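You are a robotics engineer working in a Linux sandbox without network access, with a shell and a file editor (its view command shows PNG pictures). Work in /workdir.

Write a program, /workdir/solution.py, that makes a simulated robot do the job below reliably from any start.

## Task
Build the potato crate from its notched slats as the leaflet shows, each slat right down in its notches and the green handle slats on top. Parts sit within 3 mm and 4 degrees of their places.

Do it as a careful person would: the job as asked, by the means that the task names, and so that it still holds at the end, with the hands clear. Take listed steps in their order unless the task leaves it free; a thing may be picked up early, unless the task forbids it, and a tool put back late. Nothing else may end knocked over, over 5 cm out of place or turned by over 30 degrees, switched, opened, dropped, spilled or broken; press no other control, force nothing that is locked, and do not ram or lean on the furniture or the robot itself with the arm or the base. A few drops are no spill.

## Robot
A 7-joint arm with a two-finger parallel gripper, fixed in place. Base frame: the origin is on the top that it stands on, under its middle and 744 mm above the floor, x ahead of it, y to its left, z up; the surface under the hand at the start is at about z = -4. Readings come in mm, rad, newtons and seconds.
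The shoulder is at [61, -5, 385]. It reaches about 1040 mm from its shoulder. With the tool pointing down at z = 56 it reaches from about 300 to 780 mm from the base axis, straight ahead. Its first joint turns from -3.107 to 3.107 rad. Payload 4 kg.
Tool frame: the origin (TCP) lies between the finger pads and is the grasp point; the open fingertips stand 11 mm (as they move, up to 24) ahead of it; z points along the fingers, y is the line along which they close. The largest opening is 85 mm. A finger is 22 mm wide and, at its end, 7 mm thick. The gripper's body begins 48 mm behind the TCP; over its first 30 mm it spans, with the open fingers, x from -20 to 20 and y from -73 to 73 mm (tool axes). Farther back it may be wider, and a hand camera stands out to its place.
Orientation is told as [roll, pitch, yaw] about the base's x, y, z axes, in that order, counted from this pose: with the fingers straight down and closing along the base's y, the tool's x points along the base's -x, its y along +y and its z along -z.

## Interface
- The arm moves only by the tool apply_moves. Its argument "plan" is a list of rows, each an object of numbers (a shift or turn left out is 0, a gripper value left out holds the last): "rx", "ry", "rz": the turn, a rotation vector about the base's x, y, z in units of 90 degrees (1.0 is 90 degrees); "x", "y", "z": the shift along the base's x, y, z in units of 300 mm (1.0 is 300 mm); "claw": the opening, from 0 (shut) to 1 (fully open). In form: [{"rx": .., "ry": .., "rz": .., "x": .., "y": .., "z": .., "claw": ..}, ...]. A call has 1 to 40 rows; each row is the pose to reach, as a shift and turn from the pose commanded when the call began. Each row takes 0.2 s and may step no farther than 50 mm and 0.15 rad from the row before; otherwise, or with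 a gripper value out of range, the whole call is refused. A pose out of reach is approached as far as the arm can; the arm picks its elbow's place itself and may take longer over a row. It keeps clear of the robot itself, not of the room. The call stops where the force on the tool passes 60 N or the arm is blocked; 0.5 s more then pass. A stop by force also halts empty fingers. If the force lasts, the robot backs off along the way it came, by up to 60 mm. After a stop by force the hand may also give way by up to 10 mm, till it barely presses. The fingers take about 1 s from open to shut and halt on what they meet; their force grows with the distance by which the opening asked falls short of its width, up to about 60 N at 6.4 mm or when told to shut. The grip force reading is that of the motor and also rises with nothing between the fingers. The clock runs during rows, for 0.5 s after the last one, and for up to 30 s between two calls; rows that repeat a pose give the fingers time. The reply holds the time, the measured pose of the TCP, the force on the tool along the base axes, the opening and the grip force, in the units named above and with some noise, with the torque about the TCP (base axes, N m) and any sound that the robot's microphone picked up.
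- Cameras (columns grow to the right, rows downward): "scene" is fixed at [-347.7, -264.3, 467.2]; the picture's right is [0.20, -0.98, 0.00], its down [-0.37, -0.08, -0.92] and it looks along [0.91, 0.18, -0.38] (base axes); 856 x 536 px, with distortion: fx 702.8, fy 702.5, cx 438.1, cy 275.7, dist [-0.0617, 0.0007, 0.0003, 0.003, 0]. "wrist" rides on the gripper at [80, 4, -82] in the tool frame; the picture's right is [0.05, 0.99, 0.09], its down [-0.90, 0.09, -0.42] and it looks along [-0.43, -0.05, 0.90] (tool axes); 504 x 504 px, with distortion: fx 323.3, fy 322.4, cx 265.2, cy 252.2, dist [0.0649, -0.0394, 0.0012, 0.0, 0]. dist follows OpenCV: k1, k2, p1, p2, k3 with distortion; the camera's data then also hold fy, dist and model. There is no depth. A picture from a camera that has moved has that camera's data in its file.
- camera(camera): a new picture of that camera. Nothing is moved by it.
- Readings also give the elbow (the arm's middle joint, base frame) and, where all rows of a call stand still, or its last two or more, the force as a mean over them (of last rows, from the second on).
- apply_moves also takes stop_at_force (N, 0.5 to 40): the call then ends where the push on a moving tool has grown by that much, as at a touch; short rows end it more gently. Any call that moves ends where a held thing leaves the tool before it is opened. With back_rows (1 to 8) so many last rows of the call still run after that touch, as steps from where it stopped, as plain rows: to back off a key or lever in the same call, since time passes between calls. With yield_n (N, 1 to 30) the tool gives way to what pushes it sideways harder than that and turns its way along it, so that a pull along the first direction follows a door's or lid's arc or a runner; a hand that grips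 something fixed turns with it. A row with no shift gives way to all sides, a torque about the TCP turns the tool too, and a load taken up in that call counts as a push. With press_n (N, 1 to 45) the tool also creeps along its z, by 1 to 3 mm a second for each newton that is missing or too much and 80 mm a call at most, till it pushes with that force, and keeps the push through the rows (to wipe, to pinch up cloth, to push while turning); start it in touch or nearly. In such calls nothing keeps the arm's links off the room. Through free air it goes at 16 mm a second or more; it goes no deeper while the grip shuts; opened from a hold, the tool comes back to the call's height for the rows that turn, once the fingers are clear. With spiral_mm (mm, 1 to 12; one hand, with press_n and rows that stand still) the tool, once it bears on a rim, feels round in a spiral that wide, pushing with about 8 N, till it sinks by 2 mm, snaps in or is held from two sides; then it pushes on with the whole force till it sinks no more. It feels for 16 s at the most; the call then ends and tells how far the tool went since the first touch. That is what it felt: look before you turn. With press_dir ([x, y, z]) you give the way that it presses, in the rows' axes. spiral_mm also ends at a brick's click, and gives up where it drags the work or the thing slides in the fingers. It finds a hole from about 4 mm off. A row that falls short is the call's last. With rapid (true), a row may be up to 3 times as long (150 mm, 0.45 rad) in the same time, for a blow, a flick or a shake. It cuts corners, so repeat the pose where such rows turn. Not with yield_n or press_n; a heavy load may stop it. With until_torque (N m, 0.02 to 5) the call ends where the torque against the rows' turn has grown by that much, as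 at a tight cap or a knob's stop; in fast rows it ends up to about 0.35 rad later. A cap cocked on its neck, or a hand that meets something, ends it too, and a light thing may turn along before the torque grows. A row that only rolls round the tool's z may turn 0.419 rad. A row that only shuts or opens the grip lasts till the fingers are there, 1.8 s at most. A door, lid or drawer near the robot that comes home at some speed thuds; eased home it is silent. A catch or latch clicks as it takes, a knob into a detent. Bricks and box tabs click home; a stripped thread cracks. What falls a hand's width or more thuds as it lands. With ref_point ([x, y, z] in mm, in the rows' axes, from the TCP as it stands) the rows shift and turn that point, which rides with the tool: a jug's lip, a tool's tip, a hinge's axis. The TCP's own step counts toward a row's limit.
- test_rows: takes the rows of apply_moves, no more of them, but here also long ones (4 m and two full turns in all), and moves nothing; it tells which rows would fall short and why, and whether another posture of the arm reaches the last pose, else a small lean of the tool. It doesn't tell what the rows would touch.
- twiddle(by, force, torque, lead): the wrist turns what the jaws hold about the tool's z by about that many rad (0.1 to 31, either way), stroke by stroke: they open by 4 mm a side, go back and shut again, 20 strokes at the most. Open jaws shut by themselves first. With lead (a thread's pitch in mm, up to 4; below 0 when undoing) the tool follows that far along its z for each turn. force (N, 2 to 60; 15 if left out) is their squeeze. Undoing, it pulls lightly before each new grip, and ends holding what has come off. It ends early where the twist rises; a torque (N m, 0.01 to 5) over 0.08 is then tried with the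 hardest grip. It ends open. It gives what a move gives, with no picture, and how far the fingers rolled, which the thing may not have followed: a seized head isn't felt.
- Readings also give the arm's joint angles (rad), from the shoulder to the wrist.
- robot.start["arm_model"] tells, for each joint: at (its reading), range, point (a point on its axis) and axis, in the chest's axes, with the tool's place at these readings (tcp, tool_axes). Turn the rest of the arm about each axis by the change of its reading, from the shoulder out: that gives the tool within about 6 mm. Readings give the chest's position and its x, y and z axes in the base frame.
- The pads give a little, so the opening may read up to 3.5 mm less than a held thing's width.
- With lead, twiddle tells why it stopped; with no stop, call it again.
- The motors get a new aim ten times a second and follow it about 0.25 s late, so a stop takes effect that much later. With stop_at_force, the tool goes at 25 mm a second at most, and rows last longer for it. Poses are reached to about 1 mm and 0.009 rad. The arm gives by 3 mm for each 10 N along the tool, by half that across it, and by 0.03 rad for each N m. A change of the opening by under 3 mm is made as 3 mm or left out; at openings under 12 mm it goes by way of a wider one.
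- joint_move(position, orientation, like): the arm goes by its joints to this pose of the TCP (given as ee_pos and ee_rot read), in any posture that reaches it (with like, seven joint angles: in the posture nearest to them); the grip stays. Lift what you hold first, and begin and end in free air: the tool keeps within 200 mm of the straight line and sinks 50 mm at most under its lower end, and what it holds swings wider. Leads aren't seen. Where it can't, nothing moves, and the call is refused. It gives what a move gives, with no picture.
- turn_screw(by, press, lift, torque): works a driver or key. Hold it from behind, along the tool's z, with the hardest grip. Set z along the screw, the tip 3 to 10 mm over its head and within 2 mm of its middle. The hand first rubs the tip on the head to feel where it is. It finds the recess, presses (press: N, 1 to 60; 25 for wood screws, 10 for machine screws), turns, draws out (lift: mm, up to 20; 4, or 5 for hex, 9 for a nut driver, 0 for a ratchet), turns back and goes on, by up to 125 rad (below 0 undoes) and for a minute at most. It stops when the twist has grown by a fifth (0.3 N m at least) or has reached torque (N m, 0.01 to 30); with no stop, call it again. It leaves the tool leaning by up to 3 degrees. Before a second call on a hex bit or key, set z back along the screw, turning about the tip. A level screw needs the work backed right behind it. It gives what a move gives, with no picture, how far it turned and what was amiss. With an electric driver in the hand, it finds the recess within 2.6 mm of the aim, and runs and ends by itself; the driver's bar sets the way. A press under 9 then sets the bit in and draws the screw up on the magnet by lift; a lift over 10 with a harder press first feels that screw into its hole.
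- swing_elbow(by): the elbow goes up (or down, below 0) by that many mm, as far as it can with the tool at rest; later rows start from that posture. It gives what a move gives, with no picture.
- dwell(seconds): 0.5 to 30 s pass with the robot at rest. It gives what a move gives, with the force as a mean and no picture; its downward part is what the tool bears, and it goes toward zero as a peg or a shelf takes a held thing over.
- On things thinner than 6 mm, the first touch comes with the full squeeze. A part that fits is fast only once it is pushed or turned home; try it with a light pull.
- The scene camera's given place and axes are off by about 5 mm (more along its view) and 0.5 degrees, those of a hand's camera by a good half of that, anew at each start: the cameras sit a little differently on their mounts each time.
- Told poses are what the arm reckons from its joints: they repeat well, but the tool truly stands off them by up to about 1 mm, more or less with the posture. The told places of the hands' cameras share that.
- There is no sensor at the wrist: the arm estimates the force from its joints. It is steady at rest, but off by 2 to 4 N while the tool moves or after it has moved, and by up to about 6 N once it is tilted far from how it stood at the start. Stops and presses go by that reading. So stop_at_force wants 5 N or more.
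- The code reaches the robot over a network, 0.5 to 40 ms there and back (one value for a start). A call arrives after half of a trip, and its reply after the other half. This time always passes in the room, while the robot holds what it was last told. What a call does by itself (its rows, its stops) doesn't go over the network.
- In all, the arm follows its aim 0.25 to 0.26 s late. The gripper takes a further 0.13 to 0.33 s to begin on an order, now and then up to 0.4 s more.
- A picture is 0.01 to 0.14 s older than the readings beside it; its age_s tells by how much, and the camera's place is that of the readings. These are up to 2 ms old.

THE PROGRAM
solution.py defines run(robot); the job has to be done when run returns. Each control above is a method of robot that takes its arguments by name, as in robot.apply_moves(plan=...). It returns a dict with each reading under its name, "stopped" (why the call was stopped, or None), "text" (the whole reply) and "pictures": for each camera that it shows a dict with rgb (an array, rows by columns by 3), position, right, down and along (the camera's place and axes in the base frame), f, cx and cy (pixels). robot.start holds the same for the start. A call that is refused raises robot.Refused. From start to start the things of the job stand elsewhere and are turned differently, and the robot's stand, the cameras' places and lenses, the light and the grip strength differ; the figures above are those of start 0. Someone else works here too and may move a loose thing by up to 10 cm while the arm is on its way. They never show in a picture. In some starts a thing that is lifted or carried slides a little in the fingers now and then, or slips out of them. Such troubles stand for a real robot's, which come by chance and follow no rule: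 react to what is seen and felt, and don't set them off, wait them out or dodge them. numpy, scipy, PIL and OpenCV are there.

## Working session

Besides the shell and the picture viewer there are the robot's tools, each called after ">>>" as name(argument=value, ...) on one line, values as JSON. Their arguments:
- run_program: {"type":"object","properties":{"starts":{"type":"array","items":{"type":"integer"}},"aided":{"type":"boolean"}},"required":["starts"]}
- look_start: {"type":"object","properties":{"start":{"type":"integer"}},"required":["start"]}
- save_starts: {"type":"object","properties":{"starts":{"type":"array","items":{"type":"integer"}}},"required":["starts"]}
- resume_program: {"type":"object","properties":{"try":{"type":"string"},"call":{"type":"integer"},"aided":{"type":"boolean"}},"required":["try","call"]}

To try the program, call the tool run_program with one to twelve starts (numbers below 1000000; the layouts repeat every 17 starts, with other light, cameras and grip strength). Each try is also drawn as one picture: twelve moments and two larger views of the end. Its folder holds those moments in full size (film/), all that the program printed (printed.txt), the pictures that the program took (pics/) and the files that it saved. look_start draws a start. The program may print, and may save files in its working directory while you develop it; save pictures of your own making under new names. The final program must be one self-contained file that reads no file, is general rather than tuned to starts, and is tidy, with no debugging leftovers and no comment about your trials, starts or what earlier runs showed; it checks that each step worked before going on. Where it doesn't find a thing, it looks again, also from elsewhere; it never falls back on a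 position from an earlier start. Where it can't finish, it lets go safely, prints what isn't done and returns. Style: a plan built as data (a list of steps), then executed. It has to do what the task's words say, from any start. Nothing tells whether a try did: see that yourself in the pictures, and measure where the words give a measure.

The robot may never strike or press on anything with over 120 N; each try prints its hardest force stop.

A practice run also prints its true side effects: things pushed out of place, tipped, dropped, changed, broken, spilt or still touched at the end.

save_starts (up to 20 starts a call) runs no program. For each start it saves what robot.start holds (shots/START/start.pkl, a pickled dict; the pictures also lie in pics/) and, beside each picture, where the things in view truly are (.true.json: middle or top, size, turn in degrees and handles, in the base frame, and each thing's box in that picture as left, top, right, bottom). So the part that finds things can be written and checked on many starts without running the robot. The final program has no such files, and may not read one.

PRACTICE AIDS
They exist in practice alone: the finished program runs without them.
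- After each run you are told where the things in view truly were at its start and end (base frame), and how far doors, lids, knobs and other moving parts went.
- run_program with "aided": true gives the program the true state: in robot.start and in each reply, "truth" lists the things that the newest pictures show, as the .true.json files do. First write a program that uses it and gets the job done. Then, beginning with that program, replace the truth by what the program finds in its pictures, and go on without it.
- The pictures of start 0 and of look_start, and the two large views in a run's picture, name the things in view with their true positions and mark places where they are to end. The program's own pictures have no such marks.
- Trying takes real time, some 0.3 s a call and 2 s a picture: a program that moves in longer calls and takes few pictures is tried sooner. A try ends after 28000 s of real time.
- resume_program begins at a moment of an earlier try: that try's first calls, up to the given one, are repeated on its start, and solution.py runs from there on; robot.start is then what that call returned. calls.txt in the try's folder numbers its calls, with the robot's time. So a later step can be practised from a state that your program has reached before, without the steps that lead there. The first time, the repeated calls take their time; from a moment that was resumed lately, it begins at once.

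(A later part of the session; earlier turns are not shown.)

```bash
cd /workdir && cat dev/p1_shapes.py dev/p2_view.py
```

```text
"""Builds the potato crate from its notched slats.

The hand camera finds the parts by fitting their edges in several pictures. Each slat is taken by
its faces, measured in the hand, lowered into its notches and checked there. A slat that has fallen
over is stood on its end and taken anew. Lengths are in mm, angles in rad, places in the base frame.
"""
import itertools
from collections import Counter
from contextlib import suppress
from copy import copy
from dataclasses import dataclass, replace
from functools import cached_property, lru_cache

import cv2
import numpy as np
from scipy.spatial.transform import Rotation

# The leaflet's steps: (kind of slat, layer, side of the crate).
PLAN = [(kind, layer, side)
        for layer, kind in enumerate(["short", "long", "short", "long", "handle"], start=1)
        for side in (1, -1)]

# The kit's proportions; its true scale is measured at each start.
LENGTH = {"long": 262.0, "short": 192.0, "handle": 192.0, "rail": 262.0}
HEIGHT = {"long": 44.0, "short": 44.0, "handle": 56.0, "rail": 44.0}
THICKNESS = 14.0
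NOTCH_FROM_END, NOTCH_WIDTH, NOTCH_DEPTH, CHAMFER = 24.0, 15.0, 8.0, 1.5
SLOT_HALF_LENGTH, SLOT_BOTTOM, SLOT_TOP = 27.0, -4.0, 14.0     # the straight part of a handle's slot
PLANK_WIDTH, PLANK_PITCH, PLANK_TOP = 40.0, 47.6, 12.5
LAYER_RISE = HEIGHT["long"] - 2 * NOTCH_DEPTH
BOARD_THICKNESS = 11.5

X, Y, UP = np.eye(3)
FLAT = np.array([1.0, 1.0, 0.0])
CORNERS = np.array(list(itertools.product((-1.0, 1.0), repeat=3)))


class Surprise(Exception):
    """Things, or one part, are not as they were thought to be."""

    def __init__(self, what, part=None):
        super().__init__(what)
        self.part = part


class GiveUp(Exception):
    """The job cannot be finished."""


# ---------------------------------------------------------------- geometry

def first(pair):
    return pair[0]


def turn(vector):
    return Rotation.from_rotvec(vector).as_matrix()


def turn_vector(matrix):
    return Rotation.from_matrix(matrix).as_rotvec()


def norm(v):
    return np.linalg.norm(v, axis=-1)


def unit(v):
    return v / np.maximum(norm(v), 1e-9)[..., None]


def wrap(angle):
    return (angle + np.pi) % (2 * np.pi) - np.pi


def bearing(v):
    return np.arctan2(v[1], v[0])


def compass(angle):
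    return np.array([np.cos(angle), np.sin(angle), 0.0])


def spread(a, b, pitch):
    """The middles of equal pieces, about pitch long, of the line from a to b."""
    a, b = np.asarray(a, float), np.asarray(b, float)
    count = max(1, int(round(norm(b - a) / pitch)))
    return a + np.outer((np.arange(count) + 0.5) / count, b - a)


def dotted(lines, count):
    """So many points along each of these lines, which are given by their two ends."""
    return lines[:, :1] + (lines[:, 1:] - lines[:, :1]) * ((np.arange(count) + 0.5) / count)[:, None]


def box_distance(points, boxes):
    """How far points are from the nearest of these boxes (middle, half sizes); below zero inside."""
    beyond = np.abs(points[:, None] - boxes[:, 0]) - boxes[:, 1]
    x, y, z = np.moveaxis(beyond, -1, 0)
    outside = np.sqrt(np.maximum(x, 0) ** 2 + np.maximum(y, 0) ** 2 + np.maximum(z, 0) ** 2)
    return (outside + np.minimum(np.maximum(x, np.maximum(y, z)), 0)).min(-1)


@dataclass(frozen=True, eq=False)
class Pose:
    p: np.ndarray
    R: np.ndarray

    def __matmul__(self, other):
        return Pose(self.p + self.R @ other.p, self.R @ other.R)

    def inverse(self):
        return Pose(-self.R.T @ self.p, self.R.T)

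    def out(self, points):
        return points @ self.R.T + self.p

    def into(self, points):
        return (points - self.p) @ self.R

    def shifted(self, by):
        return Pose(self.p + by, self.R)

    def turned(self, vector):
        return Pose(self.p, turn(vector) @ self.R)


ORIGIN = Pose(np.zeros(3), np.eye(3))


@dataclass(frozen=True, eq=False)
class Shape:
    """A solid at scale 1, as samples of its edges and faces and as a union of boxes."""
    edges: np.ndarray   # point, direction, the normals of the two faces that meet there
    faces: np.ndarray   # point, normal
    boxes: np.ndarray   # middle, half sizes

    @cached_property
    def bounds(self):
        low, high = (self.boxes[:, 0] - self.boxes[:, 1]).min(0), (self.boxes[:, 0] + self.boxes[:, 1]).max(0)
        return np.array([[high + low, high - low]]) / 2

    def moved(self, pose):
        edges, faces, boxes = (a @ pose.R.T for a in (self.edges, self.faces, self.boxes))
        for array in (edges, faces, boxes):
            array[:, 0] += pose.p
        boxes[:, 1] = np.abs(boxes[:, 1])
        return Shape(edges, faces, boxes)

    def __add__(self, other):
        return Shape(np.concatenate([self.edges, other.edges]), np.concatenate([self.faces, other.faces]),
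                     np.concatenate([self.boxes, other.boxes]))


def edge_samples(a, b, normal_a, normal_b, pitch):
    way = unit(np.subtract(b, a))
    return [(point, way, normal_a, normal_b) for point in spread(a, b, pitch)]


@lru_cache(None)
def slat_shape(kind):
    """A slat about its middle: x along it, y through it, z up."""
    a, t, h = LENGTH[kind] / 2, THICKNESS / 2, HEIGHT[kind] / 2
    inner, outer = a - NOTCH_FROM_END - NOTCH_WIDTH / 2, a - NOTCH_FROM_END + NOTCH_WIDTH / 2
    notched = {"handle": (-1,), "rail": (1,)}.get(kind, (1, -1))
    edges, faces = [], []
    for sx, sz in itertools.product((1, -1), repeat=2):
        z, lip, floor = sz * h, sz * (h - CHAMFER), sz * (h - NOTCH_DEPTH)
        across = [(a, z, 1)] + ([(inner, lip, 1), (outer, lip, -1)] if sz in notched else [])
        stretches = [(0, inner - CHAMFER), (outer + CHAMFER, a)] if sz in notched else [(0, a)]
        for x, level, facing in across:
            edges += edge_samples([sx * x, 2 - t, level], [sx * x, t - 2, level], sz * UP, sx * facing * X, 3.4)
        for x0, x1 in stretches:
            faces += [(point, sz * UP) for point in spread([sx * x0, 0, z], [sx * x1, 0, z], 12)]
        for sy in (1, -1):
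            y = sy * t
            for x0, x1 in stretches:
                edges += edge_samples([sx * x0, y, z], [sx * x1, y, z], sz * UP, sy * Y, 10)
            edges += edge_samples([sx * a, y, 0], [sx * a, y, z], sx * X, sy * Y, 9)
            if sz in notched:
                edges += edge_samples([sx * inner, y, floor], [sx * outer, y, floor], sz * UP, sy * Y, 8)
                for x, facing in ((inner, sx * X), (outer, -sx * X)):
                    edges += edge_samples([sx * x, y, floor], [sx * x, y, lip], facing, sy * Y, 8)
            row = sz * (h - NOTCH_DEPTH - 3)
            faces += [(point, sy * Y) for point in spread([0, y, row], [sx * a, y, row], 14)]
    if kind == "handle":
        for sy, (z, facing) in itertools.product((1, -1), ((SLOT_BOTTOM, UP), (SLOT_TOP, -UP))):
            edges += edge_samples([-SLOT_HALF_LENGTH, sy * t, z], [SLOT_HALF_LENGTH, sy * t, z], facing, sy * Y, 9)
    low, high = (s * (h - NOTCH_DEPTH * (s in notched)) for s in (-1, 1))
    boxes = [([0, 0, (low + high) / 2], [a, t, (high - low) / 2]), ([0, 0, 0], [inner - CHAMFER, t, h])]
    boxes += [([s * (a + outer + CHAMFER) / 2, 0, 0], [(a - outer - CHAMFER) / 2, t, h]) for s in (1, -1)]
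    return Shape(np.array(edges), np.array(faces), np.array(boxes, float))


def seat_pose(kind, layer, side, scale=1.0):
    """A slat's place in the crate, whose origin is the middle of its underside."""
    rise = (layer * LAYER_RISE + HEIGHT[kind] / 2) * UP
    if layer % 2:
        return Pose(scale * (side * (LENGTH["long"] / 2 - NOTCH_FROM_END) * X + rise), turn(UP * np.pi / 2))
    return Pose(scale * (side * (LENGTH["short"] / 2 - NOTCH_FROM_END) * Y + rise), np.eye(3))


@lru_cache(None)
def crate_shape(steps):
    """The slatted bottom with the slats of these steps on it."""
    edges, faces = [], []
    for x in PLANK_PITCH * np.arange(-2, 3):
        faces += [(point, UP) for point in spread([x, -50, PLANK_TOP], [x, 50, PLANK_TOP], 25)]
        for side in (1, -1):
            rim = x + side * PLANK_WIDTH / 2
            edges += edge_samples([rim, -60, PLANK_TOP], [rim, 60, PLANK_TOP], UP, side * X, 24)
    floor = [[0, 0, PLANK_TOP / 2], [2 * PLANK_PITCH + PLANK_WIDTH / 2, 65, PLANK_TOP / 2]]
    shape = Shape(np.array(edges), np.array(faces), np.array([floor], float))
    for step in (("rail", 0, 1), ("rail", 0, -1)) + steps:
        shape += slat_shape(step[0]).moved(seat_pose(*step))
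    return shape


class Body:
    """Something with a shape, a pose and a scale."""
    spare = 0.0     # how much larger than the thing itself its shape may be

    def placed(self, samples):
        """Edge or face samples of its shape in the base frame."""
        samples = samples @ self.pose.R.T
        samples[:, 0] = samples[:, 0] * self.scale + self.pose.p
        return samples

    def distance(self, points):
        """How far points are from the body at least; below zero inside it."""
        local = self.pose.into(points) / self.scale
        distance = box_distance(local, self.shape.bounds)
        near = distance < 45
        if near.any():
            distance[near] = box_distance(local[near], self.shape.boxes)
        return distance * self.scale

    def hides(self, points, eye, margin):
        """Which points the body, grown by margin, hides from the eye."""
        boxes = self.shape.boxes * self.scale
        eye = self.pose.into(eye)
        rays = self.pose.into(points) - eye
        enter, leave = 0.0, 1.0
        for axis in range(3):
            inverse = 1 / (rays[:, axis, None] + 1e-9)
            middle = (boxes[:, 0, axis] - eye[axis]) * inverse
            reach = (boxes[:, 1, axis] + margin) * np.abs(inverse)
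            enter, leave = np.maximum(enter, middle - reach), np.minimum(leave, middle + reach)
        return (enter < leave).any(1)


@dataclass(eq=False)
class Part(Body):
    """A slat, or the crate."""
    kind: str
    pose: Pose
    scale: float
    steps: tuple = ()   # for the crate: what has been built on it

    @property
    def shape(self):
        return crate_shape(self.steps) if self.kind == "crate" else slat_shape(self.kind)

    @property
    def half(self):
        return self.scale * self.shape.bounds[0, 1]

    def core(self):
        """Points spread over a slat's middle plane."""
        grid = np.array(list(itertools.product(np.linspace(-0.7, 0.7, 9), [0], (-0.35, 0, 0.35))))
        return self.pose.out(grid * self.half)

    def skin(self):
        return self.pose.out(self.scale * np.concatenate([self.shape.edges[:, 0], self.shape.faces[:, 0]]))


class Block(Body):
    """A fixed obstacle."""

    def __init__(self, pose, half, spare=0.0):
        self.pose, self.half, self.spare, self.scale = pose, np.array(half, float), spare, 1.0
        self.shape = Shape(np.zeros((0, 4, 3)), np.zeros((0, 2, 3)), np.array([[np.zeros(3), self.half]]))


def fingertip_reach(gap):
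    """How far the fingertips stand ahead of the TCP: they swing on links 57.5 long."""
    return np.sqrt(57.5 ** 2 - (gap / 2 - 5.7) ** 2) - 33.2


def hand_outline(gap):
    """Fingers, links and palm as (half width in x, convex outline in y and z) in the tool frame."""
    g, tip = gap / 2, fingertip_reach(gap)
    finger = [(11, [(g, tip), (g + 7, tip), (g + 9, tip - 20), (g + 14, tip - 38), (g, tip - 38)]),
              (14, [(g, tip - 38), (g + 14, tip - 36), (g + 31, tip - 47), (g + 31, tip - 56), (g, tip - 50)]),
              (20, [(g + 1, tip - 40), (g + 13, tip - 40), (20, -80), (6, -80)]),
              (14, [(g + 18, tip - 50), (g + 29, tip - 45), (62 + gap / 8, -58 - gap / 4), (64, -92), (20, -92)])]
    pieces = [(width, np.array(outline) * [side, 1]) for width, outline in finger for side in (1, -1)]
    return pieces + [(32, np.array([(-30, -60), (30, -60), (42, -90), (-42, -90)], float))]


# ---------------------------------------------------------------- pictures

COLOUR_MIX = np.array([[0.33, 0.34, 0.33], [1.2, -1.2, 0.0], [0.0, 1.0, -1.0]], np.float32)
DARK_LEVEL = 14.0
FAINT_EDGE, CLEAR_EDGE = 0.012, 0.04    # change of colour per pixel, as a share of the brightness
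DIRECTIONS = 12


class Mount:
    """The hand camera: its told place on the tool, the correction to that, and how it shows grey."""

    def __init__(self, told):
        self.told, self.correction, self.grey = told, ORIGIN, np.zeros(3)


def clearness(strength):
    return np.clip((strength - FAINT_EDGE) / (CLEAR_EDGE - FAINT_EDGE), 0, 1)


def camera_pose(picture):
    axes = np.column_stack([picture["right"], picture["down"], picture["along"]])
    return Pose(np.array(picture["position"], float), turn(turn_vector(axes)))


class View:
    """One picture of the hand camera, freed of its distortion, with the hand masked out."""

    def __init__(self, picture, gap, mount):
        self.told, self.mount = camera_pose(picture), mount
        self.f, self.centre = picture["f"], np.array([picture["cx"], picture["cy"]])
        lens = np.array([[self.f, 0, self.centre[0]], [0, picture.get("fy", self.f), self.centre[1]], [0, 0, 1]])
        ideal = lens.copy()
        ideal[1, 1] = self.f
        self.size = picture["rgb"].shape[1::-1]
        maps = cv2.initUndistortRectifyMap(lens, np.array(picture.get("dist", np.zeros(5)), float), None, ideal,
                                           self.size, cv2.CV_32FC1)
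        rgb = cv2.remap(picture["rgb"].astype(np.float32), *maps, cv2.INTER_LINEAR, borderMode=cv2.BORDER_REPLICATE)
        self.colour = cv2.GaussianBlur(rgb @ COLOUR_MIX.T, (0, 0), 0.6)
        self.tint = np.log(cv2.GaussianBlur(rgb, (0, 0), 1.0) + 4) @ COLOUR_MIX.T
        self.glare = rgb[..., 0] > 245
        self.free = np.ones(rgb.shape[:2], np.uint8)
        for source, limit in zip(maps, self.size):
            self.free[(source < 3) | (source > limit - 4)] = 0
        self.free[[0, 1, -2, -1]] = self.free[:, [0, 1, -2, -1]] = 0
        on_tool = mount.told @ mount.correction
        for width, outline in hand_outline(gap):
            points = np.array([(x, y, z) for x in (-width, width) for y, z in outline])
            hull = cv2.convexHull(self.project(on_tool.into(points)).astype(np.int32))
            cv2.fillConvexPoly(self.free, hull, 0)
            cv2.polylines(self.free, [hull], True, 0, 10)

    @property
    def pose(self):
        return self.told @ self.mount.correction

    @cached_property
    def edge_map(self):
        """For each pixel and direction, how near and how clear an edge is (0 to 255)."""
        gx, gy = (cv2.Sobel(self.colour, -1, *order, scale=1 / 8) / (self.colour[..., :1] + DARK_LEVEL)
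                  for order in ((1, 0), (0, 1)))
        along, across = (cv2.GaussianBlur(m.sum(-1), (0, 0), 0.8) for m in (gx * gx - gy * gy, 2 * gx * gy))
        angle = np.arctan2(across, along) / 2
        strength = norm(gx * np.cos(angle)[..., None] + gy * np.sin(angle)[..., None])
        slopes = ((1e4 * np.minimum(strength, 1) * part).astype(np.int16) for part in (np.cos(angle), np.sin(angle)))
        ridge = cv2.Canny(*slopes, 1e4 * FAINT_EDGE, 1e4 * CLEAR_EDGE, L2gradient=True)
        ridge = ridge * strength / (strength + CLEAR_EDGE)
        layers = []
        for k in range(DIRECTIONS):
            layer = ridge * (np.cos(2 * (angle - k * np.pi / DIRECTIONS)) > np.cos(2.2 * np.pi / DIRECTIONS))
            near = cv2.dilate(layer.astype(np.uint8), np.ones((3, 3), np.uint8))
            layers.append(np.maximum(near, cv2.dilate(near, cv2.getStructuringElement(cv2.MORPH_CROSS, (3, 3))) // 2))
        return np.stack(layers, -1)

    @cached_property
    def segments(self):
        """The ends of the picture's straight edges that border on a slat's colour."""
        finder = cv2.createLineSegmentDetector()
        brightness = np.log(self.colour[..., 0] + DARK_LEVEL) - np.log(DARK_LEVEL)
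        found = [finder.detect(np.clip(channel, 0, 255).astype(np.uint8))[0]
                 for channel in (85 * brightness, 60 + 150 * self.tint[..., 1], 40 + 150 * self.tint[..., 2])]
        ends = np.concatenate([np.zeros((0, 1, 4))] + [f for f in found if f is not None]).reshape(-1, 2, 2)
        ends = ends[norm(ends[:, 1] - ends[:, 0]) > 22]
        aside = 3 * unit(ends[:, 1] - ends[:, 0])[:, ::-1] * [1, -1]
        cells = self.cell(ends.mean(1) + np.array([aside, -aside]))
        misfit = np.minimum(self.miscolour(cells, "short"), self.miscolour(cells, "handle")).min(0)
        return ends[(misfit < 0.5) & self.free[cells].all(0)]

    def without(self, parts):
        """The view with the edges of these parts masked out."""
        rest, free = copy(self), self.free.copy()
        for part in parts:
            edges = part.placed(part.shape.edges)
            shown = edges[self.unhidden(edges[:, 0], self.edge_view(edges)[-1], part, parts)]
            strokes = self.project(self.pose.into(shown[:, :1] + shown[:, 1:2] * [[-11], [11]]))
            cv2.polylines(free, list(np.rint(strokes).astype(np.int32)), False, 0, 2)
        unexplained = free[self.cell(dotted(self.segments, 9))].mean(1) > 0.25
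        rest.free, rest.edge_map, rest.segments = free, self.edge_map, self.segments[unexplained]
        return rest

    def edge_support(self, cells, normals):
        direction = np.rint(np.arctan2(normals[..., 1], normals[..., 0]) * DIRECTIONS / np.pi).astype(int)
        return self.edge_map[cells + (direction % DIRECTIONS,)] / 255

    def miscolour(self, cells, kind):
        """How surely these pixels lack the colour of this kind of part (0 to 1)."""
        _, red, green = np.moveaxis(self.tint[cells] - self.mount.grey, -1, 0)
        if kind == "handle":
            return np.clip(np.maximum(2.5 - green / 0.1, (red - 0.3 * green + 0.05) / 0.1), 0, 1)
        return np.clip(2 - red / 0.07, 0, 1) * ~self.glare[cells]

    def project(self, local):
        return self.centre + self.f * local[..., :2] / np.maximum(local[..., 2:], 5.0)

    def rays(self, pixels):
        flat = (pixels - self.centre) / self.f
        return unit(np.concatenate([flat, np.ones_like(flat[..., :1])], -1)) @ self.pose.R.T

    def cell(self, pixels):
        """Row and column of each pixel; what lies outside falls on the masked border."""
        return tuple(np.clip(np.rint(pixels[..., k]), 0, self.size[k] - 1).astype(int) for k in (1, 0))

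    def edge_view(self, edges):
        """For edge samples in the base frame: camera coordinates, pixels, normals there, and which show."""
        pose = self.pose
        local, way = pose.into(edges[..., 0, :]), edges[..., 1, :] @ pose.R
        pixels = self.project(local)
        tangent = way[..., :2] - local[..., :2] * way[..., 2:] / np.maximum(local[..., 2:], 5.0)
        facing = np.einsum("...kj,...j->...k", edges[..., 2:, :], unit(pose.p - edges[..., 0, :]))
        shows = (facing.max(-1) > 0.06) & (norm(tangent) > 0.3) & (self.free[self.cell(pixels)] > 0)
        return local, pixels, unit(tangent)[..., ::-1] * [1, -1], shows

    def unhidden(self, points, shows, part, others):
        """Indices of the shown points of a part that neither it nor the others hide."""
        index, eye = np.flatnonzero(shows), self.pose.p
        for body in [part] + [other for other in others if other is not part]:
            if len(index):
                index = index[~body.hides(points[index], eye, -0.3 if body is part else 0.8)]
        return index

    def visible_faces(self, faces, part, others):
        """Those of a part's face samples that show."""
        pose = self.pose
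        facing = (faces[:, 1] * unit(pose.p - faces[:, 0])).sum(1) > 0.25
        shows = facing & (self.free[self.cell(self.project(pose.into(faces[:, 0])))] > 0)
        return faces[self.unhidden(faces[:, 0], shows, part, others), 0]

    def find_edges(self, pixels, normals, radius):
        """Offset along each normal to the likeliest edge within radius, and its clearness (0 to 1)."""
        span = int(np.ceil(np.max(radius)))
        steps = np.arange(-span - 2, span + 3)
        tangents = normals[:, ::-1] * [1, -1]
        grid = (pixels[:, None, None] + normals[:, None, None] * steps[:, None]
                + tangents[:, None, None] * np.array([-1.7, 0, 1.7])[:, None, None]).astype(np.float32)
        strips = cv2.remap(self.colour, grid.reshape(len(pixels), -1, 2), None, cv2.INTER_LINEAR,
                           borderMode=cv2.BORDER_REPLICATE).reshape(len(pixels), 3, len(steps), 3)
        profile = strips.mean(1)
        slope = norm(profile[:, 2:] - profile[:, :-2]) / 2
        askew = norm(strips[:, 2, 2:-2] - strips[:, 0, 2:-2]) / 3.4
        before, here, after = slope[:, :-2], slope[:, 1:-1], slope[:, 2:]
        offset = steps[2:-2] + np.clip((after - before) / np.maximum(4 * here - 2 * (before + after), 1e-6), -0.5, 0.5)
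        strength = (here - 1.5 * askew) / (profile[:, 2:-2, 0] + DARK_LEVEL)
        strength = np.maximum(strength, 0) * ((here >= before) & (here > after))
        appeal = strength / (strength + CLEAR_EDGE) * np.exp(-2 * (offset / np.reshape(radius, (-1, 1))) ** 2)
        best = np.arange(len(pixels)), appeal.argmax(1)
        return offset[best], clearness(strength[best])

    def match(self, part, others, radius):
        """Pairs the part's visible edge samples with the picture's edges, searching radius mm around."""
        edges = part.placed(part.shape.edges)
        local, pixels, normals, shows = self.edge_view(edges)
        index = self.unhidden(edges[:, 0], shows, part, others)
        if len(index) < 6:
            return None
        local, normals = local[index], normals[index]
        zoom = self.f / local[:, 2]
        reach = np.clip(radius * zoom, 2.0, 24.0)
        offset, clear = self.find_edges(pixels[index], normals, reach)
        pull = np.column_stack([normals, -(normals * local[:, :2]).sum(1) / local[:, 2]]) * zoom[:, None]
        return Match(index, edges[index, 0], local, pull, offset, clear, reach)


@dataclass
class Match:
    index: np.ndarray
    points: np.ndarray
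    local: np.ndarray
    pull: np.ndarray    # pixels across the edge for each mm that the point moves, camera axes
    offset: np.ndarray
    clear: np.ndarray
    reach: np.ndarray


# ---------------------------------------------------------------- fitting

ANY_WAY = (30, 30, 30, 0.3, 0.3, 0.3)
LEVEL = (30, 30, 30, 1e-4, 1e-4, 0.3)
SLIDING = (30, 30, 0.4, 1e-4, 1e-4, 0.3)
MOUNT_DOUBT = (3, 3, 5, 0.006, 0.006, 0.006)


def pose_change(pose, before):
    return np.concatenate([pose.p - before.p, turn_vector(pose.R @ before.R.T)])


def fit(parts, doubts, views, others=(), radii=(6, 4, 3, 2, 1.5), sizing=False, mount=None):
    """Moves the parts till their edges lie on those in the views.

    doubts tells for each part how far it may shift along and turn about its own axes. With sizing
    their common scale is fitted too, and with a mount the camera's place on the hand.
    """
    starts, count = [part.pose for part in parts], 6 * len(parts)
    scene = list(parts) + [other for other in others if other not in parts]
    for radius in radii:
        normal, target = np.zeros((count + 7, count + 7)), np.zeros(count + 7)
        for k, (part, start, doubt) in enumerate(zip(parts, starts, doubts)):
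            columns = np.r_[6 * k:6 * k + 6, count:count + 7]
            for view in views:
                found = view.match(part, scene, radius)
                if found is None:
                    continue
                pull, arm = found.pull @ view.pose.R.T, found.points - part.pose.p
                rows = np.column_stack([pull, np.cross(arm, pull), (pull * arm).sum(1) * sizing,
                                        -np.hstack([found.pull, np.cross(found.local, found.pull)]) * bool(mount)])
                weight = 0.3 * found.clear / (1 + (found.offset / (0.5 * found.reach)) ** 2) ** 2
                normal[np.ix_(columns, columns)] += rows.T @ (rows * weight[:, None])
                target[columns] += rows.T @ (weight * found.offset)
            axes = np.kron(np.eye(2), start.R)
            prior = axes @ np.diag(np.power(doubt, -2.0)) @ axes.T
            normal[np.ix_(columns[:6], columns[:6])] += prior
            target[columns[:6]] -= prior @ pose_change(part.pose, start)
        stiffness = np.power((0.05,) + MOUNT_DOUBT, -2.0)
        normal[count:, count:] += np.diag(stiffness)
        if mount:
            target[-6:] -= stiffness[1:] * pose_change(mount.correction, ORIGIN)
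        step = np.linalg.solve(normal, target)
        for part, move in zip(parts, step[:count].reshape(-1, 6)):
            part.pose = part.pose.shifted(move[:3]).turned(move[3:])
            part.scale *= 1 + step[count]
        if mount:
            mount.correction = mount.correction @ Pose(step[-6:-3], turn(step[-3:]))


class Evidence:
    """What the views say of a part: the shares of its edges that are found and of its faces in a wrong colour."""

    def __init__(self, part, views, others=(), tolerance=2.0):
        faces, hits, crosswise, misfits = part.placed(part.shape.faces), [[]], [np.zeros(0, bool)], [[]]
        for view in views:
            found = view.match(part, others, tolerance)
            if found:
                hits.append(found.clear * np.clip(2 - 3 * np.abs(found.offset) / found.reach, 0, 1))
                crosswise.append(np.abs(part.shape.edges[found.index, 1, 0]) < 0.5)
                pixels = view.project(view.pose.into(view.visible_faces(faces, part, others)))
                misfits.append(view.miscolour(view.cell(pixels), part.kind))
        hits, crosswise, misfits = (np.concatenate(column) for column in (hits, crosswise, misfits))
        self.seen = len(hits)
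        self.edges = hits.sum() / (len(hits) + 5)
        self.ends = hits[crosswise].sum() / (crosswise.sum() + 2)
        self.miscoloured = misfits.sum() / (len(misfits) + 1)
        self.score = (hits - 0.3).sum() + (hits[crosswise] - 0.3).sum() - 2 * misfits.sum()
        self.plausible = self.seen >= 40 and self.edges > 0.4 and self.miscoloured < 0.45
        self.sound = (self.plausible and self.edges > 0.58 and self.ends > max(0.33, 1 - self.edges)
                      and self.miscoloured < 0.35)
        self.clear = self.sound and self.edges > 0.7 and self.ends > 0.58
        self.telling = self.seen >= 60 and crosswise.sum() >= 18
        self.certain = self.sound and self.telling and self.seen >= 160
        self.refuted = self.telling and (self.edges < 0.42 or self.edges + self.ends < 0.7)
        self.doubtful = self.seen >= 20 and self.edges < 0.4
```

```bash
cd /workdir && cat dev/p3_find.py dev/p4_arm.py
```

```text
# ---------------------------------------------------------------- finding parts

def line_support(lines, views):
    """How well the views bear out these straight edges, each given by its two ends."""
    points, total, seen = dotted(lines, 5), np.zeros(len(lines)), np.ones(len(lines))
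    for view in views:
        pixels = view.project(view.pose.into(points))
        cells = view.cell(pixels)
        normals = (pixels[:, -1:] - pixels[:, :1])[..., ::-1] * [1, -1]
        total += ((view.edge_support(cells, normals) - 0.25) * view.free[cells]).mean(1)
        seen += view.free[cells].mean(1)
    return total / np.sqrt(seen)


def triangulate(one, other, within):
    """The lines in space that could explain a segment in each of two views, and the first one's index."""
    rays, other_rays = one.rays(one.segments), other.rays(other.segments)
    planes, other_planes = (unit(np.cross(r[:, 0], r[:, 1])) for r in (rays, other_rays))
    depth = ((other.pose.p - one.pose.p) @ other_planes.T) / (rays @ other_planes.T + 1e-12)
    i, j = np.nonzero(((depth > 80) & (depth < 1000)).all(1) & (np.abs(planes @ other_planes.T) < np.cos(0.12)))
    lines = one.pose.p + rays[i] * depth[i, :, j][..., None]
    chord = other_rays[j, 1:] - other_rays[j, :1]
    share = ((unit(lines - other.pose.p) - other_rays[j, :1]) * chord).sum(-1) / (chord ** 2).sum(-1)
    common = np.minimum(share.max(1), 1) - np.maximum(share.min(1), 0)
    length = norm(lines[:, 1] - lines[:, 0])
    keep = (common > 0.5 * np.ptp(share, axis=1)) & (length > 50) & (length < 300) & within(lines).all(1)
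    return lines[keep], i[keep]


def find_lines(views, within):
    """Straight edges in space, the best supported first."""
    found = []
    for one in views:
        pairs = [triangulate(one, other, within) for other in views if other is not one]
        lines, owners = (np.concatenate(column) for column in zip(*pairs))
        support = line_support(lines, views) * np.sqrt(norm(lines[:, 1] - lines[:, 0]))
        order = np.argsort(-support)
        found += [(support[k], lines[k]) for k in order[np.unique(owners[order], return_index=True)[1]]]
    kept = np.zeros((0, 2, 3))
    for support, line in sorted(found, key=first, reverse=True):
        aside = norm(np.cross(line - kept[:, :1], unit(kept[:, 1:] - kept[:, :1]))).max(1)
        if support > 0 and not ((aside < 4) & (norm(kept.mean(1) - line.mean(0)) < 100)).any():
            kept = np.concatenate([kept, [line]])
    return kept


def sweep(part, shifts, views, others):
    """A rough score for the part at each of these shifts."""
    edges, faces = part.placed(part.shape.edges), part.placed(part.shape.faces)
    total = np.zeros(len(shifts))
    for view in views:
        pose = view.pose
        local, _, normals, shows = view.edge_view(edges)
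        if shows.sum() < 20:
            continue
        moves = (shifts @ pose.R)[:, None]
        index = view.unhidden(edges[:, 0], shows, part, others)
        cells = view.cell(view.project(local[index] + moves))
        total += ((view.edge_support(cells, normals[index]) - 0.2) * view.free[cells]).sum(1)
        cells = view.cell(view.project(pose.into(view.visible_faces(faces, part, others)) + moves))
        total -= 2 * (view.miscolour(cells, part.kind) * view.free[cells]).sum(1)
    return total


def guess_along(line, kind, roll, scale, views, others):
    """The likeliest part of this kind and roll that has the line as a long edge, and its rough score."""
    way = unit(line[1] - line[0])
    if kind == "crate":
        way, length = unit(way * FLAT), LENGTH["rail"]
        rail = seat_pose("rail", 0, 1).p[1]
        rims = [(side * rail + face * THICKNESS / 2, HEIGHT["rail"]) for side in (1, -1) for face in (1, -1)]
    else:
        length, rims = LENGTH[kind], CORNERS[:4, 1:] * [THICKNESS / 2, HEIGHT[kind] / 2]
    through = unit(np.cross(UP, way))
    R = np.column_stack([way, through, np.cross(way, through)]) @ turn(roll * X)
    slack = max(scale * length - norm(line[1] - line[0]), 0) / 2 + 5
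    guesses = []
    for group in ([rims[:2], rims[2:]] if kind == "crate" else [rims]):
        shifts = np.array([(x, -scale * y, -scale * z) for y, z in group for x in np.arange(-slack, slack, 3)]) @ R.T
        part = Part(kind, Pose(line.mean(0) + shifts.mean(0), R), scale)
        scores = sweep(part, shifts - shifts.mean(0), views, others)
        guesses.append((scores.max(), replace(part, pose=Pose(line.mean(0) + shifts[scores.argmax()], R))))
    return max(guesses, key=first)


def find_crate(views, mount):
    """The crate's bottom, its y pointing away from the robot, or None. Corrects the camera's mount too."""
    lines = find_lines(views, lambda points: (np.abs(points[..., 2] - 50) < 45) & (norm(points * FLAT) < 1000))
    ways = lines[:, 1] - lines[:, 0]
    lines = lines[(np.abs(unit(ways)[:, 2]) < 0.08) & (norm(ways) > 90)][:70]
    guesses = [max((guess_along(line, "crate", 0, scale, views, ()) for scale in (0.95, 0.985, 1.02, 1.055)),
                   key=first) for line in lines]
    results, before = [], mount.correction
    for _, crate in sorted(guesses, key=first, reverse=True)[:16]:
        fit([crate], [LEVEL], views, radii=(10, 8, 6, 4, 3, 2), sizing=True, mount=mount)
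        evidence = Evidence(crate, views)
        if evidence.sound:
            results.append((evidence.score, crate, mount.correction))
        mount.correction = before
    if not results:
        return None
    _, crate, mount.correction = max(results, key=first)
    if crate.pose.R[:, 1] @ crate.pose.p < 0:
        crate.pose = crate.pose.turned(np.pi * UP)
    return crate


def board_tint(crate, views):
    """The colour of the grey board round the crate: the median of its palest patches."""
    grid = np.array(list(itertools.product(range(-200, 201, 10), range(-120, 121, 10), [0])), float)
    points = crate.pose.out(grid)
    tints = []
    for view in views:
        cells = view.cell(view.project(view.pose.into(points[~crate.hides(points, view.pose.p, 8)])))
        tints.append(view.tint[cells][view.free[cells] > 0])
    tints = np.concatenate(tints)
    chroma = tints[:, 1] + tints[:, 2]
    return np.median(tints[chroma < np.percentile(chroma, 35)], axis=0)


def find_board(crate, parts, views):
    """The board under the crate, from the best supported rims on its four sides."""
    views = [view.without(parts) for view in views]

    def rims(frame, axis, distances, reach, sizes):
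        scores = []
        for side in (1, -1):
            cuts = np.linspace(-reach, reach, 7)
            flat = np.array([[(side * d, a, 0), (side * d, b, 0)] for d in distances for a, b in zip(cuts, cuts[1:])])
            lines = frame.out(flat[..., [axis, 1 - axis, 2]])
            bare = np.min([part.distance(lines.mean(1)) for part in parts], axis=0) > 9
            scores.append((np.sqrt(np.maximum(line_support(lines, views), 0)) * bare).reshape(len(distances), -1).sum(1))
        size = distances[:, None] + distances
        total = (scores[0][:, None] + scores[1]) * (size > sizes[0]) * (size < sizes[1])
        i, j = np.unravel_index(total.argmax(), total.shape)
        return total.max(), frame.shifted(frame.R[:, axis] * (distances[i] - distances[j]) / 2), size[i, j] / 2

    _, frame, width = max((rims(crate.pose.turned(angle * UP), 1, np.arange(80, 240, 2.0), 360, (270, 325))
                           for angle in np.arange(-0.25, 0.25, 0.008)), key=first)
    _, frame, length = rims(frame, 0, np.arange(330, 480, 2.0), width, (750, 870))
    return Block(frame.shifted(-UP * BOARD_THICKNESS / 2), np.array([length, width, BOARD_THICKNESS / 2]))


def apart(slat, others):
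    """Whether the slat leaves room for all the others."""
    return all(other.distance(slat.core()).min() > 3 for other in others)


def borders_on(line, kind, views):
    """Whether most views show this kind's colour on one side of the line."""
    misfits = [[1.0]]
    for view in views:
        pixels = view.project(view.pose.into(spread(*line, 20)))
        aside = 3 * unit(pixels[-1] - pixels[0])[::-1] * [1, -1]
        cells = view.cell(np.array([pixels + aside, pixels - aside]))
        misfits.append(view.miscolour(cells, kind).min(0)[view.free[cells].all(0)])
    return np.concatenate(misfits).mean() < 0.4


def find_slats(kinds, views, known, scale, within, rolls, effort):
    """Up to one slat for each of these kinds beside the known parts, guessed along at most effort lines."""
    candidates, sure = [], []
    for line in find_lines([view.without(known) for view in views], within):
        missing = Counter(kinds) - Counter(slat.kind for slat in sure)
        if not missing or effort <= 0:
            break
        if any(part.distance(spread(*line, 20)).max() < 4 for part in known + sure):
            continue
        guesses = [guess_along(line, kind, roll + flip, scale, views, known + sure)
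                   for kind in missing if borders_on(line, kind, views)
                   for roll in rolls for flip in ((0, np.pi) if kind == "handle" else (0,))]
        effort -= bool(guesses)
        judged = []
        for rough, slat in sorted(guesses, key=first, reverse=True)[:2]:
            if rough > 0 and apart(slat, known):
                fit([slat], [ANY_WAY], views, known + sure)
                judged.append((Evidence(slat, views, known + sure), slat))
        for evidence, slat in sorted(judged, key=lambda item: -item[0].score):
            if evidence.plausible and apart(slat, known):
                candidates.append(slat)
                if evidence.clear and apart(slat, sure):
                    sure.append(slat)
    slats = []
    while candidates:
        judged = [(Evidence(slat, views, known + slats + [part for part in sure if apart(slat, [part])]), slat)
                  for slat in candidates]
        evidence, best = max(judged, key=lambda item: item[0].score * item[0].ends)
        if evidence.sound:
            slats.append(best)
        missing = Counter(kinds) - Counter(slat.kind for slat in slats)
        candidates = [slat for slat in candidates if slat is not best and slat.kind in missing and apart(slat, slats)]
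    return slats


def search_near(part, shifts, turns, views, others):
    """The part at the best of these shifts and turns, which are given in its own axes."""
    moves, guesses = np.array(list(itertools.product(*shifts)), float) @ part.pose.R.T, []
    for vector in turns:
        turned = replace(part, pose=part.pose.turned(part.pose.R @ vector))
        scores = sweep(turned, moves, views, others)
        guesses.append((scores.max(), replace(turned, pose=turned.pose.shifted(moves[scores.argmax()]))))
    return max(guesses, key=first)[1]


def find_in_hand(slat, tool, view):
    """A held slat as the view shows it. It may have slid and turned between the pads."""
    axes = slat.pose.R
    closing = np.abs(tool.R[:, 1] @ axes) > 0.9
    doubt = np.concatenate([np.where(closing, 0.7, np.where(np.abs(axes[2]) > 0.7, 10, 0.8)),
                            np.where(closing, 0.03, 0.01)])
    judged = []
    for drop in np.arange(-4, 29, 4):
        guess = replace(slat, pose=slat.pose.shifted(-drop * axes @ (axes[2] * ~closing)))
        fit([guess], [doubt], [view], radii=(4, 3, 2, 1, 0.7))
        judged.append((Evidence(guess, [view], tolerance=0.5).edges - 0.002 * abs(drop), guess))
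    share, best = max(judged, key=first)
    if closing[2]:      # the narrow edges let it pivot easily
        fit([best], [(2, 10, 0.7, 0.1, 0.01, 0.3)], [view], radii=(3, 2, 1.5, 1, 1, 0.7))
    return best if share > 0.35 else slat


def misplacement(slat, place):
    """How far a slat's corners are at most from where they would be at that place."""
    corners = CORNERS * (slat.half - [NOTCH_FROM_END, 0, 12])
    return min(norm(slat.pose.out(corners) - alike.out(corners)).max() for alike in alike_poses(slat.kind, [place]))


# ---------------------------------------------------------------- the arm

SHOULDER = np.array([60.0, 0.0, 385.0])
UPPER_ARM, FOREARM, HAND_LENGTH = 421.0, 314.0, 310.0
NEAREST, FARTHEST = 262.0, 718.0        # the wrist's distance from the shoulder
DOWNWARD = np.diag([1.0, -1.0, -1.0])   # fingers down, camera ahead
HOME = Pose(np.array([480.0, 0.0, 400.0]), DOWNWARD)
HOME_POSTURE = [0.0, 0.25, 0.0, 1.55, 0.0, 1.35, 0.0]
OPEN = 85.0
ROWS = 22                               # keeps the turn of one call under half a circle
APPROACH = 55.0                         # how far from a slat the straight approach begins
FOOT_RADIUS = 120.0
STAND = Block(Pose(np.array([10.0, 60.0, 130.0]), np.eye(3)), (114, 192, 64))


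def split(R):
    """A tool orientation as its lean from straight down and the heading of its camera."""
    axis = np.cross(R[:, 2], UP)
    lean = unit(axis) * np.arctan2(norm(axis), -R[2, 2])
    return lean, bearing(turn(-lean) @ R[:, 0])


def upright(tool):
    return tool.turned(-split(tool.R)[0])


def leans_far(tool):
    return norm(split(tool.R)[0]) > 0.85


def wrist(tool):
    return tool.p - HAND_LENGTH * tool.R[:, 2] - SHOULDER


def twist(tool):
    return wrap(split(tool.R)[1] - bearing(wrist(tool)))


def reachable(tool):
    """Whether the arm gets there with its elbow up and without flipping its wrist."""
    way = wrist(tool)
    span, outward = norm(way), norm(way[:2])
    if not (NEAREST < span < FARTHEST and outward > 150 and abs(bearing(way)) < 1.9):
        return False
    slope = np.arctan2(way[2], outward) - np.arccos((span ** 2 + FOREARM ** 2 - UPPER_ARM ** 2) / (2 * span * FOREARM))
    along, aside, above = turn(slope * Y) @ turn(-bearing(way) * UP) @ tool.R[:, 2]     # in the forearm's axes
    return along > np.cos(1.9) and (abs(aside) < 0.2 or above < 0.15 - 0.3 * abs(aside)) and abs(twist(tool)) < 2.4


def pulled_into_reach(tool):
    """The pose, shifted level as far as the arm's reach demands."""
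    way = wrist(tool)
    limits = np.sqrt(np.maximum(np.array([NEAREST + 1, FARTHEST - 1]) ** 2 - way[2] ** 2, 160 ** 2))
    return tool.shifted(unit(way * FLAT) * (np.clip(norm(way[:2]), *limits) - norm(way[:2])))


def between(start, end, pace=25.0):
    """Poses from start to end, at most pace apart, that turn the wrist the way it can."""
    (lean, heading), (last_lean, _) = split(start.R), split(end.R)
    swing = twist(end) - twist(start) + wrap(bearing(wrist(end)) - bearing(wrist(start)))
    count = int(max(norm(end.p - start.p) / pace, (abs(swing) + norm(last_lean - lean)) / 0.13)) + 1
    return [Pose(start.p + share * (end.p - start.p),
                 turn(lean + share * (last_lean - lean)) @ turn((heading + share * swing) * UP) @ DOWNWARD)
            for share in np.linspace(0, 1, count + 1)]


def through(corners, pace):
    """The poses that lead on from the first of these through all the others."""
    return [pose for a, b in zip(corners, corners[1:]) for pose in between(a, b, pace)[1:]]


@lru_cache(None)
def hand_balls(gap):
    """The hand with its camera and wrist as balls (x, y, z, radius) in the tool frame."""
    balls = [(x, y, z, 0) for width, outline in hand_outline(gap) for x in (-width, -width / 3, width / 3, width)
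             for a, b in zip(outline, np.roll(outline, 1, 0)) for y, z in [a, *spread(a, b, 11)]]
    balls += [(0, 0, z, 47) for z in range(-125, -280, -30)] + [(0, 0, -HAND_LENGTH, 60)]
    balls += [(86, 0, -96, 29), (55, 0, -125, 25), (60, 25, -162, 28), (60, -25, -162, 28), (-50, 0, -105, 29)]
    return np.array(balls, float)


def forearm_balls(tool):
    """The forearm as balls in the base frame. The elbow tends to swing out to where the hand leans."""
    way = wrist(tool)
    along = (way @ way + UPPER_ARM ** 2 - FOREARM ** 2) / (2 * norm(way))
    elbow = along * unit(way) + np.sqrt(UPPER_ARM ** 2 - along ** 2) * unit(np.cross(way, np.cross(way, tool.R[:, 2])))
    return np.linspace([*SHOULDER + way, 55], [*SHOULDER + elbow, 75], 5)


def balls_at(pose, balls):
    return np.column_stack([pose.out(balls[:, :3]), balls[:, 3]])


def as_balls(points):
    return np.column_stack([points, np.zeros(len(points))])


class Arm:
    """Moves the robot through poses and takes pictures with its hand camera."""

    def __init__(self, robot):
        self.robot, self.readings = robot, robot.start
        self.mount = Mount(self.pose.inverse() @ camera_pose(robot.start["pictures"]["wrist"]))

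    @property
    def pose(self):
        R = Rotation.from_euler("xyz", self.readings["ee_rot"]).as_matrix() @ np.diag([-1.0, 1.0, -1.0])
        return Pose(np.array(self.readings["ee_pos"], float), R)

    @property
    def gap(self):
        return float(np.clip(self.readings["finger_gap"], 0, OPEN))

    @property
    def contorted(self):
        _, _, upper_arm, _, forearm, _, hand = np.abs(self.readings["joint angles"])
        return upper_arm > 1.2 or forearm > 1.7 or hand > 2.8

    def follow(self, poses, **options):
        """Runs through the poses and tells whether it got to their end without a stop."""
        for at in range(0, len(poses), ROWS):
            stretch = through([self.pose, poses[at]], 45) + poses[at + 1:at + ROWS]
            changes = [pose_change(pose, self.pose) / np.repeat([300, np.pi / 2], 3) for pose in stretch]
            rows = [dict(zip(("x", "y", "z", "rx", "ry", "rz"), change.tolist())) for change in changes]
            try:
                self.readings = self.robot.apply_moves(plan=rows, **options)
            except self.robot.Refused:
                return False
            miss = pose_change(stretch[-1], self.pose)
            if self.readings["stopped"] or norm(miss[:3]) > 6 or norm(miss[3:]) > 0.04:
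                return False
        return True

    def retrace(self, poses):
        """Goes back through those of these poses that the hand has passed."""
        passed = np.argmin([norm(pose_change(pose, self.pose) * np.repeat([1, 300], 3)) for pose in poses])
        self.follow(poses[passed::-1])

    def go(self, pose, pace=25.0, **options):
        return self.follow(through([self.pose, pose], pace), **options)

    def set_gap(self, gap):
        if abs(gap - self.gap) > 2:
            self.readings = self.robot.apply_moves(plan=[{"claw": min(gap / OPEN, 1.0)}])

    def raise_elbow(self):
        """Swings the elbow back up if it has drifted aside."""
        if abs((self.readings["elbow"] - SHOULDER) @ compass(bearing(wrist(self.pose)) + np.pi / 2)) > 100:
            with suppress(self.robot.Refused):
                self.readings = self.robot.swing_elbow(by=200)

    def go_home(self):
        """Raises the hand and unwinds the joints, which the robot may refuse with a load."""
        raised = self.pose.shifted(np.clip(HOME.p[2] - self.pose.p[2], 0, 160) * UP)
        above = upright(Pose(raised.p * FLAT + HOME.p * UP, raised.R))
        for pose in (raised, above):
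            self.go(pulled_into_reach(pose), pace=40)
        self.raise_elbow()
        with suppress(self.robot.Refused):
            self.readings = self.robot.joint_move(position=HOME.p.tolist(), orientation=[0, 0, np.pi],
                                                  like=HOME_POSTURE)

    def draw_back(self):
        self.go(pulled_into_reach(self.pose.shifted(-APPROACH * self.pose.R[:, 2])), pace=15)

    def look(self):
        return View(self.robot.camera(camera="wrist")["pictures"]["wrist"], self.gap, self.mount)

    def aimed(self, eye, target, heading):
        """The tool's pose that puts the camera at eye, with the target in view above the fingers."""
        along = unit(target - eye)
        right = unit(np.cross(along, compass(heading)))
        axes = np.column_stack([right, np.cross(along, right), along]) @ turn(-0.22 * X)
        return Pose(eye, axes) @ self.mount.told.inverse()
```

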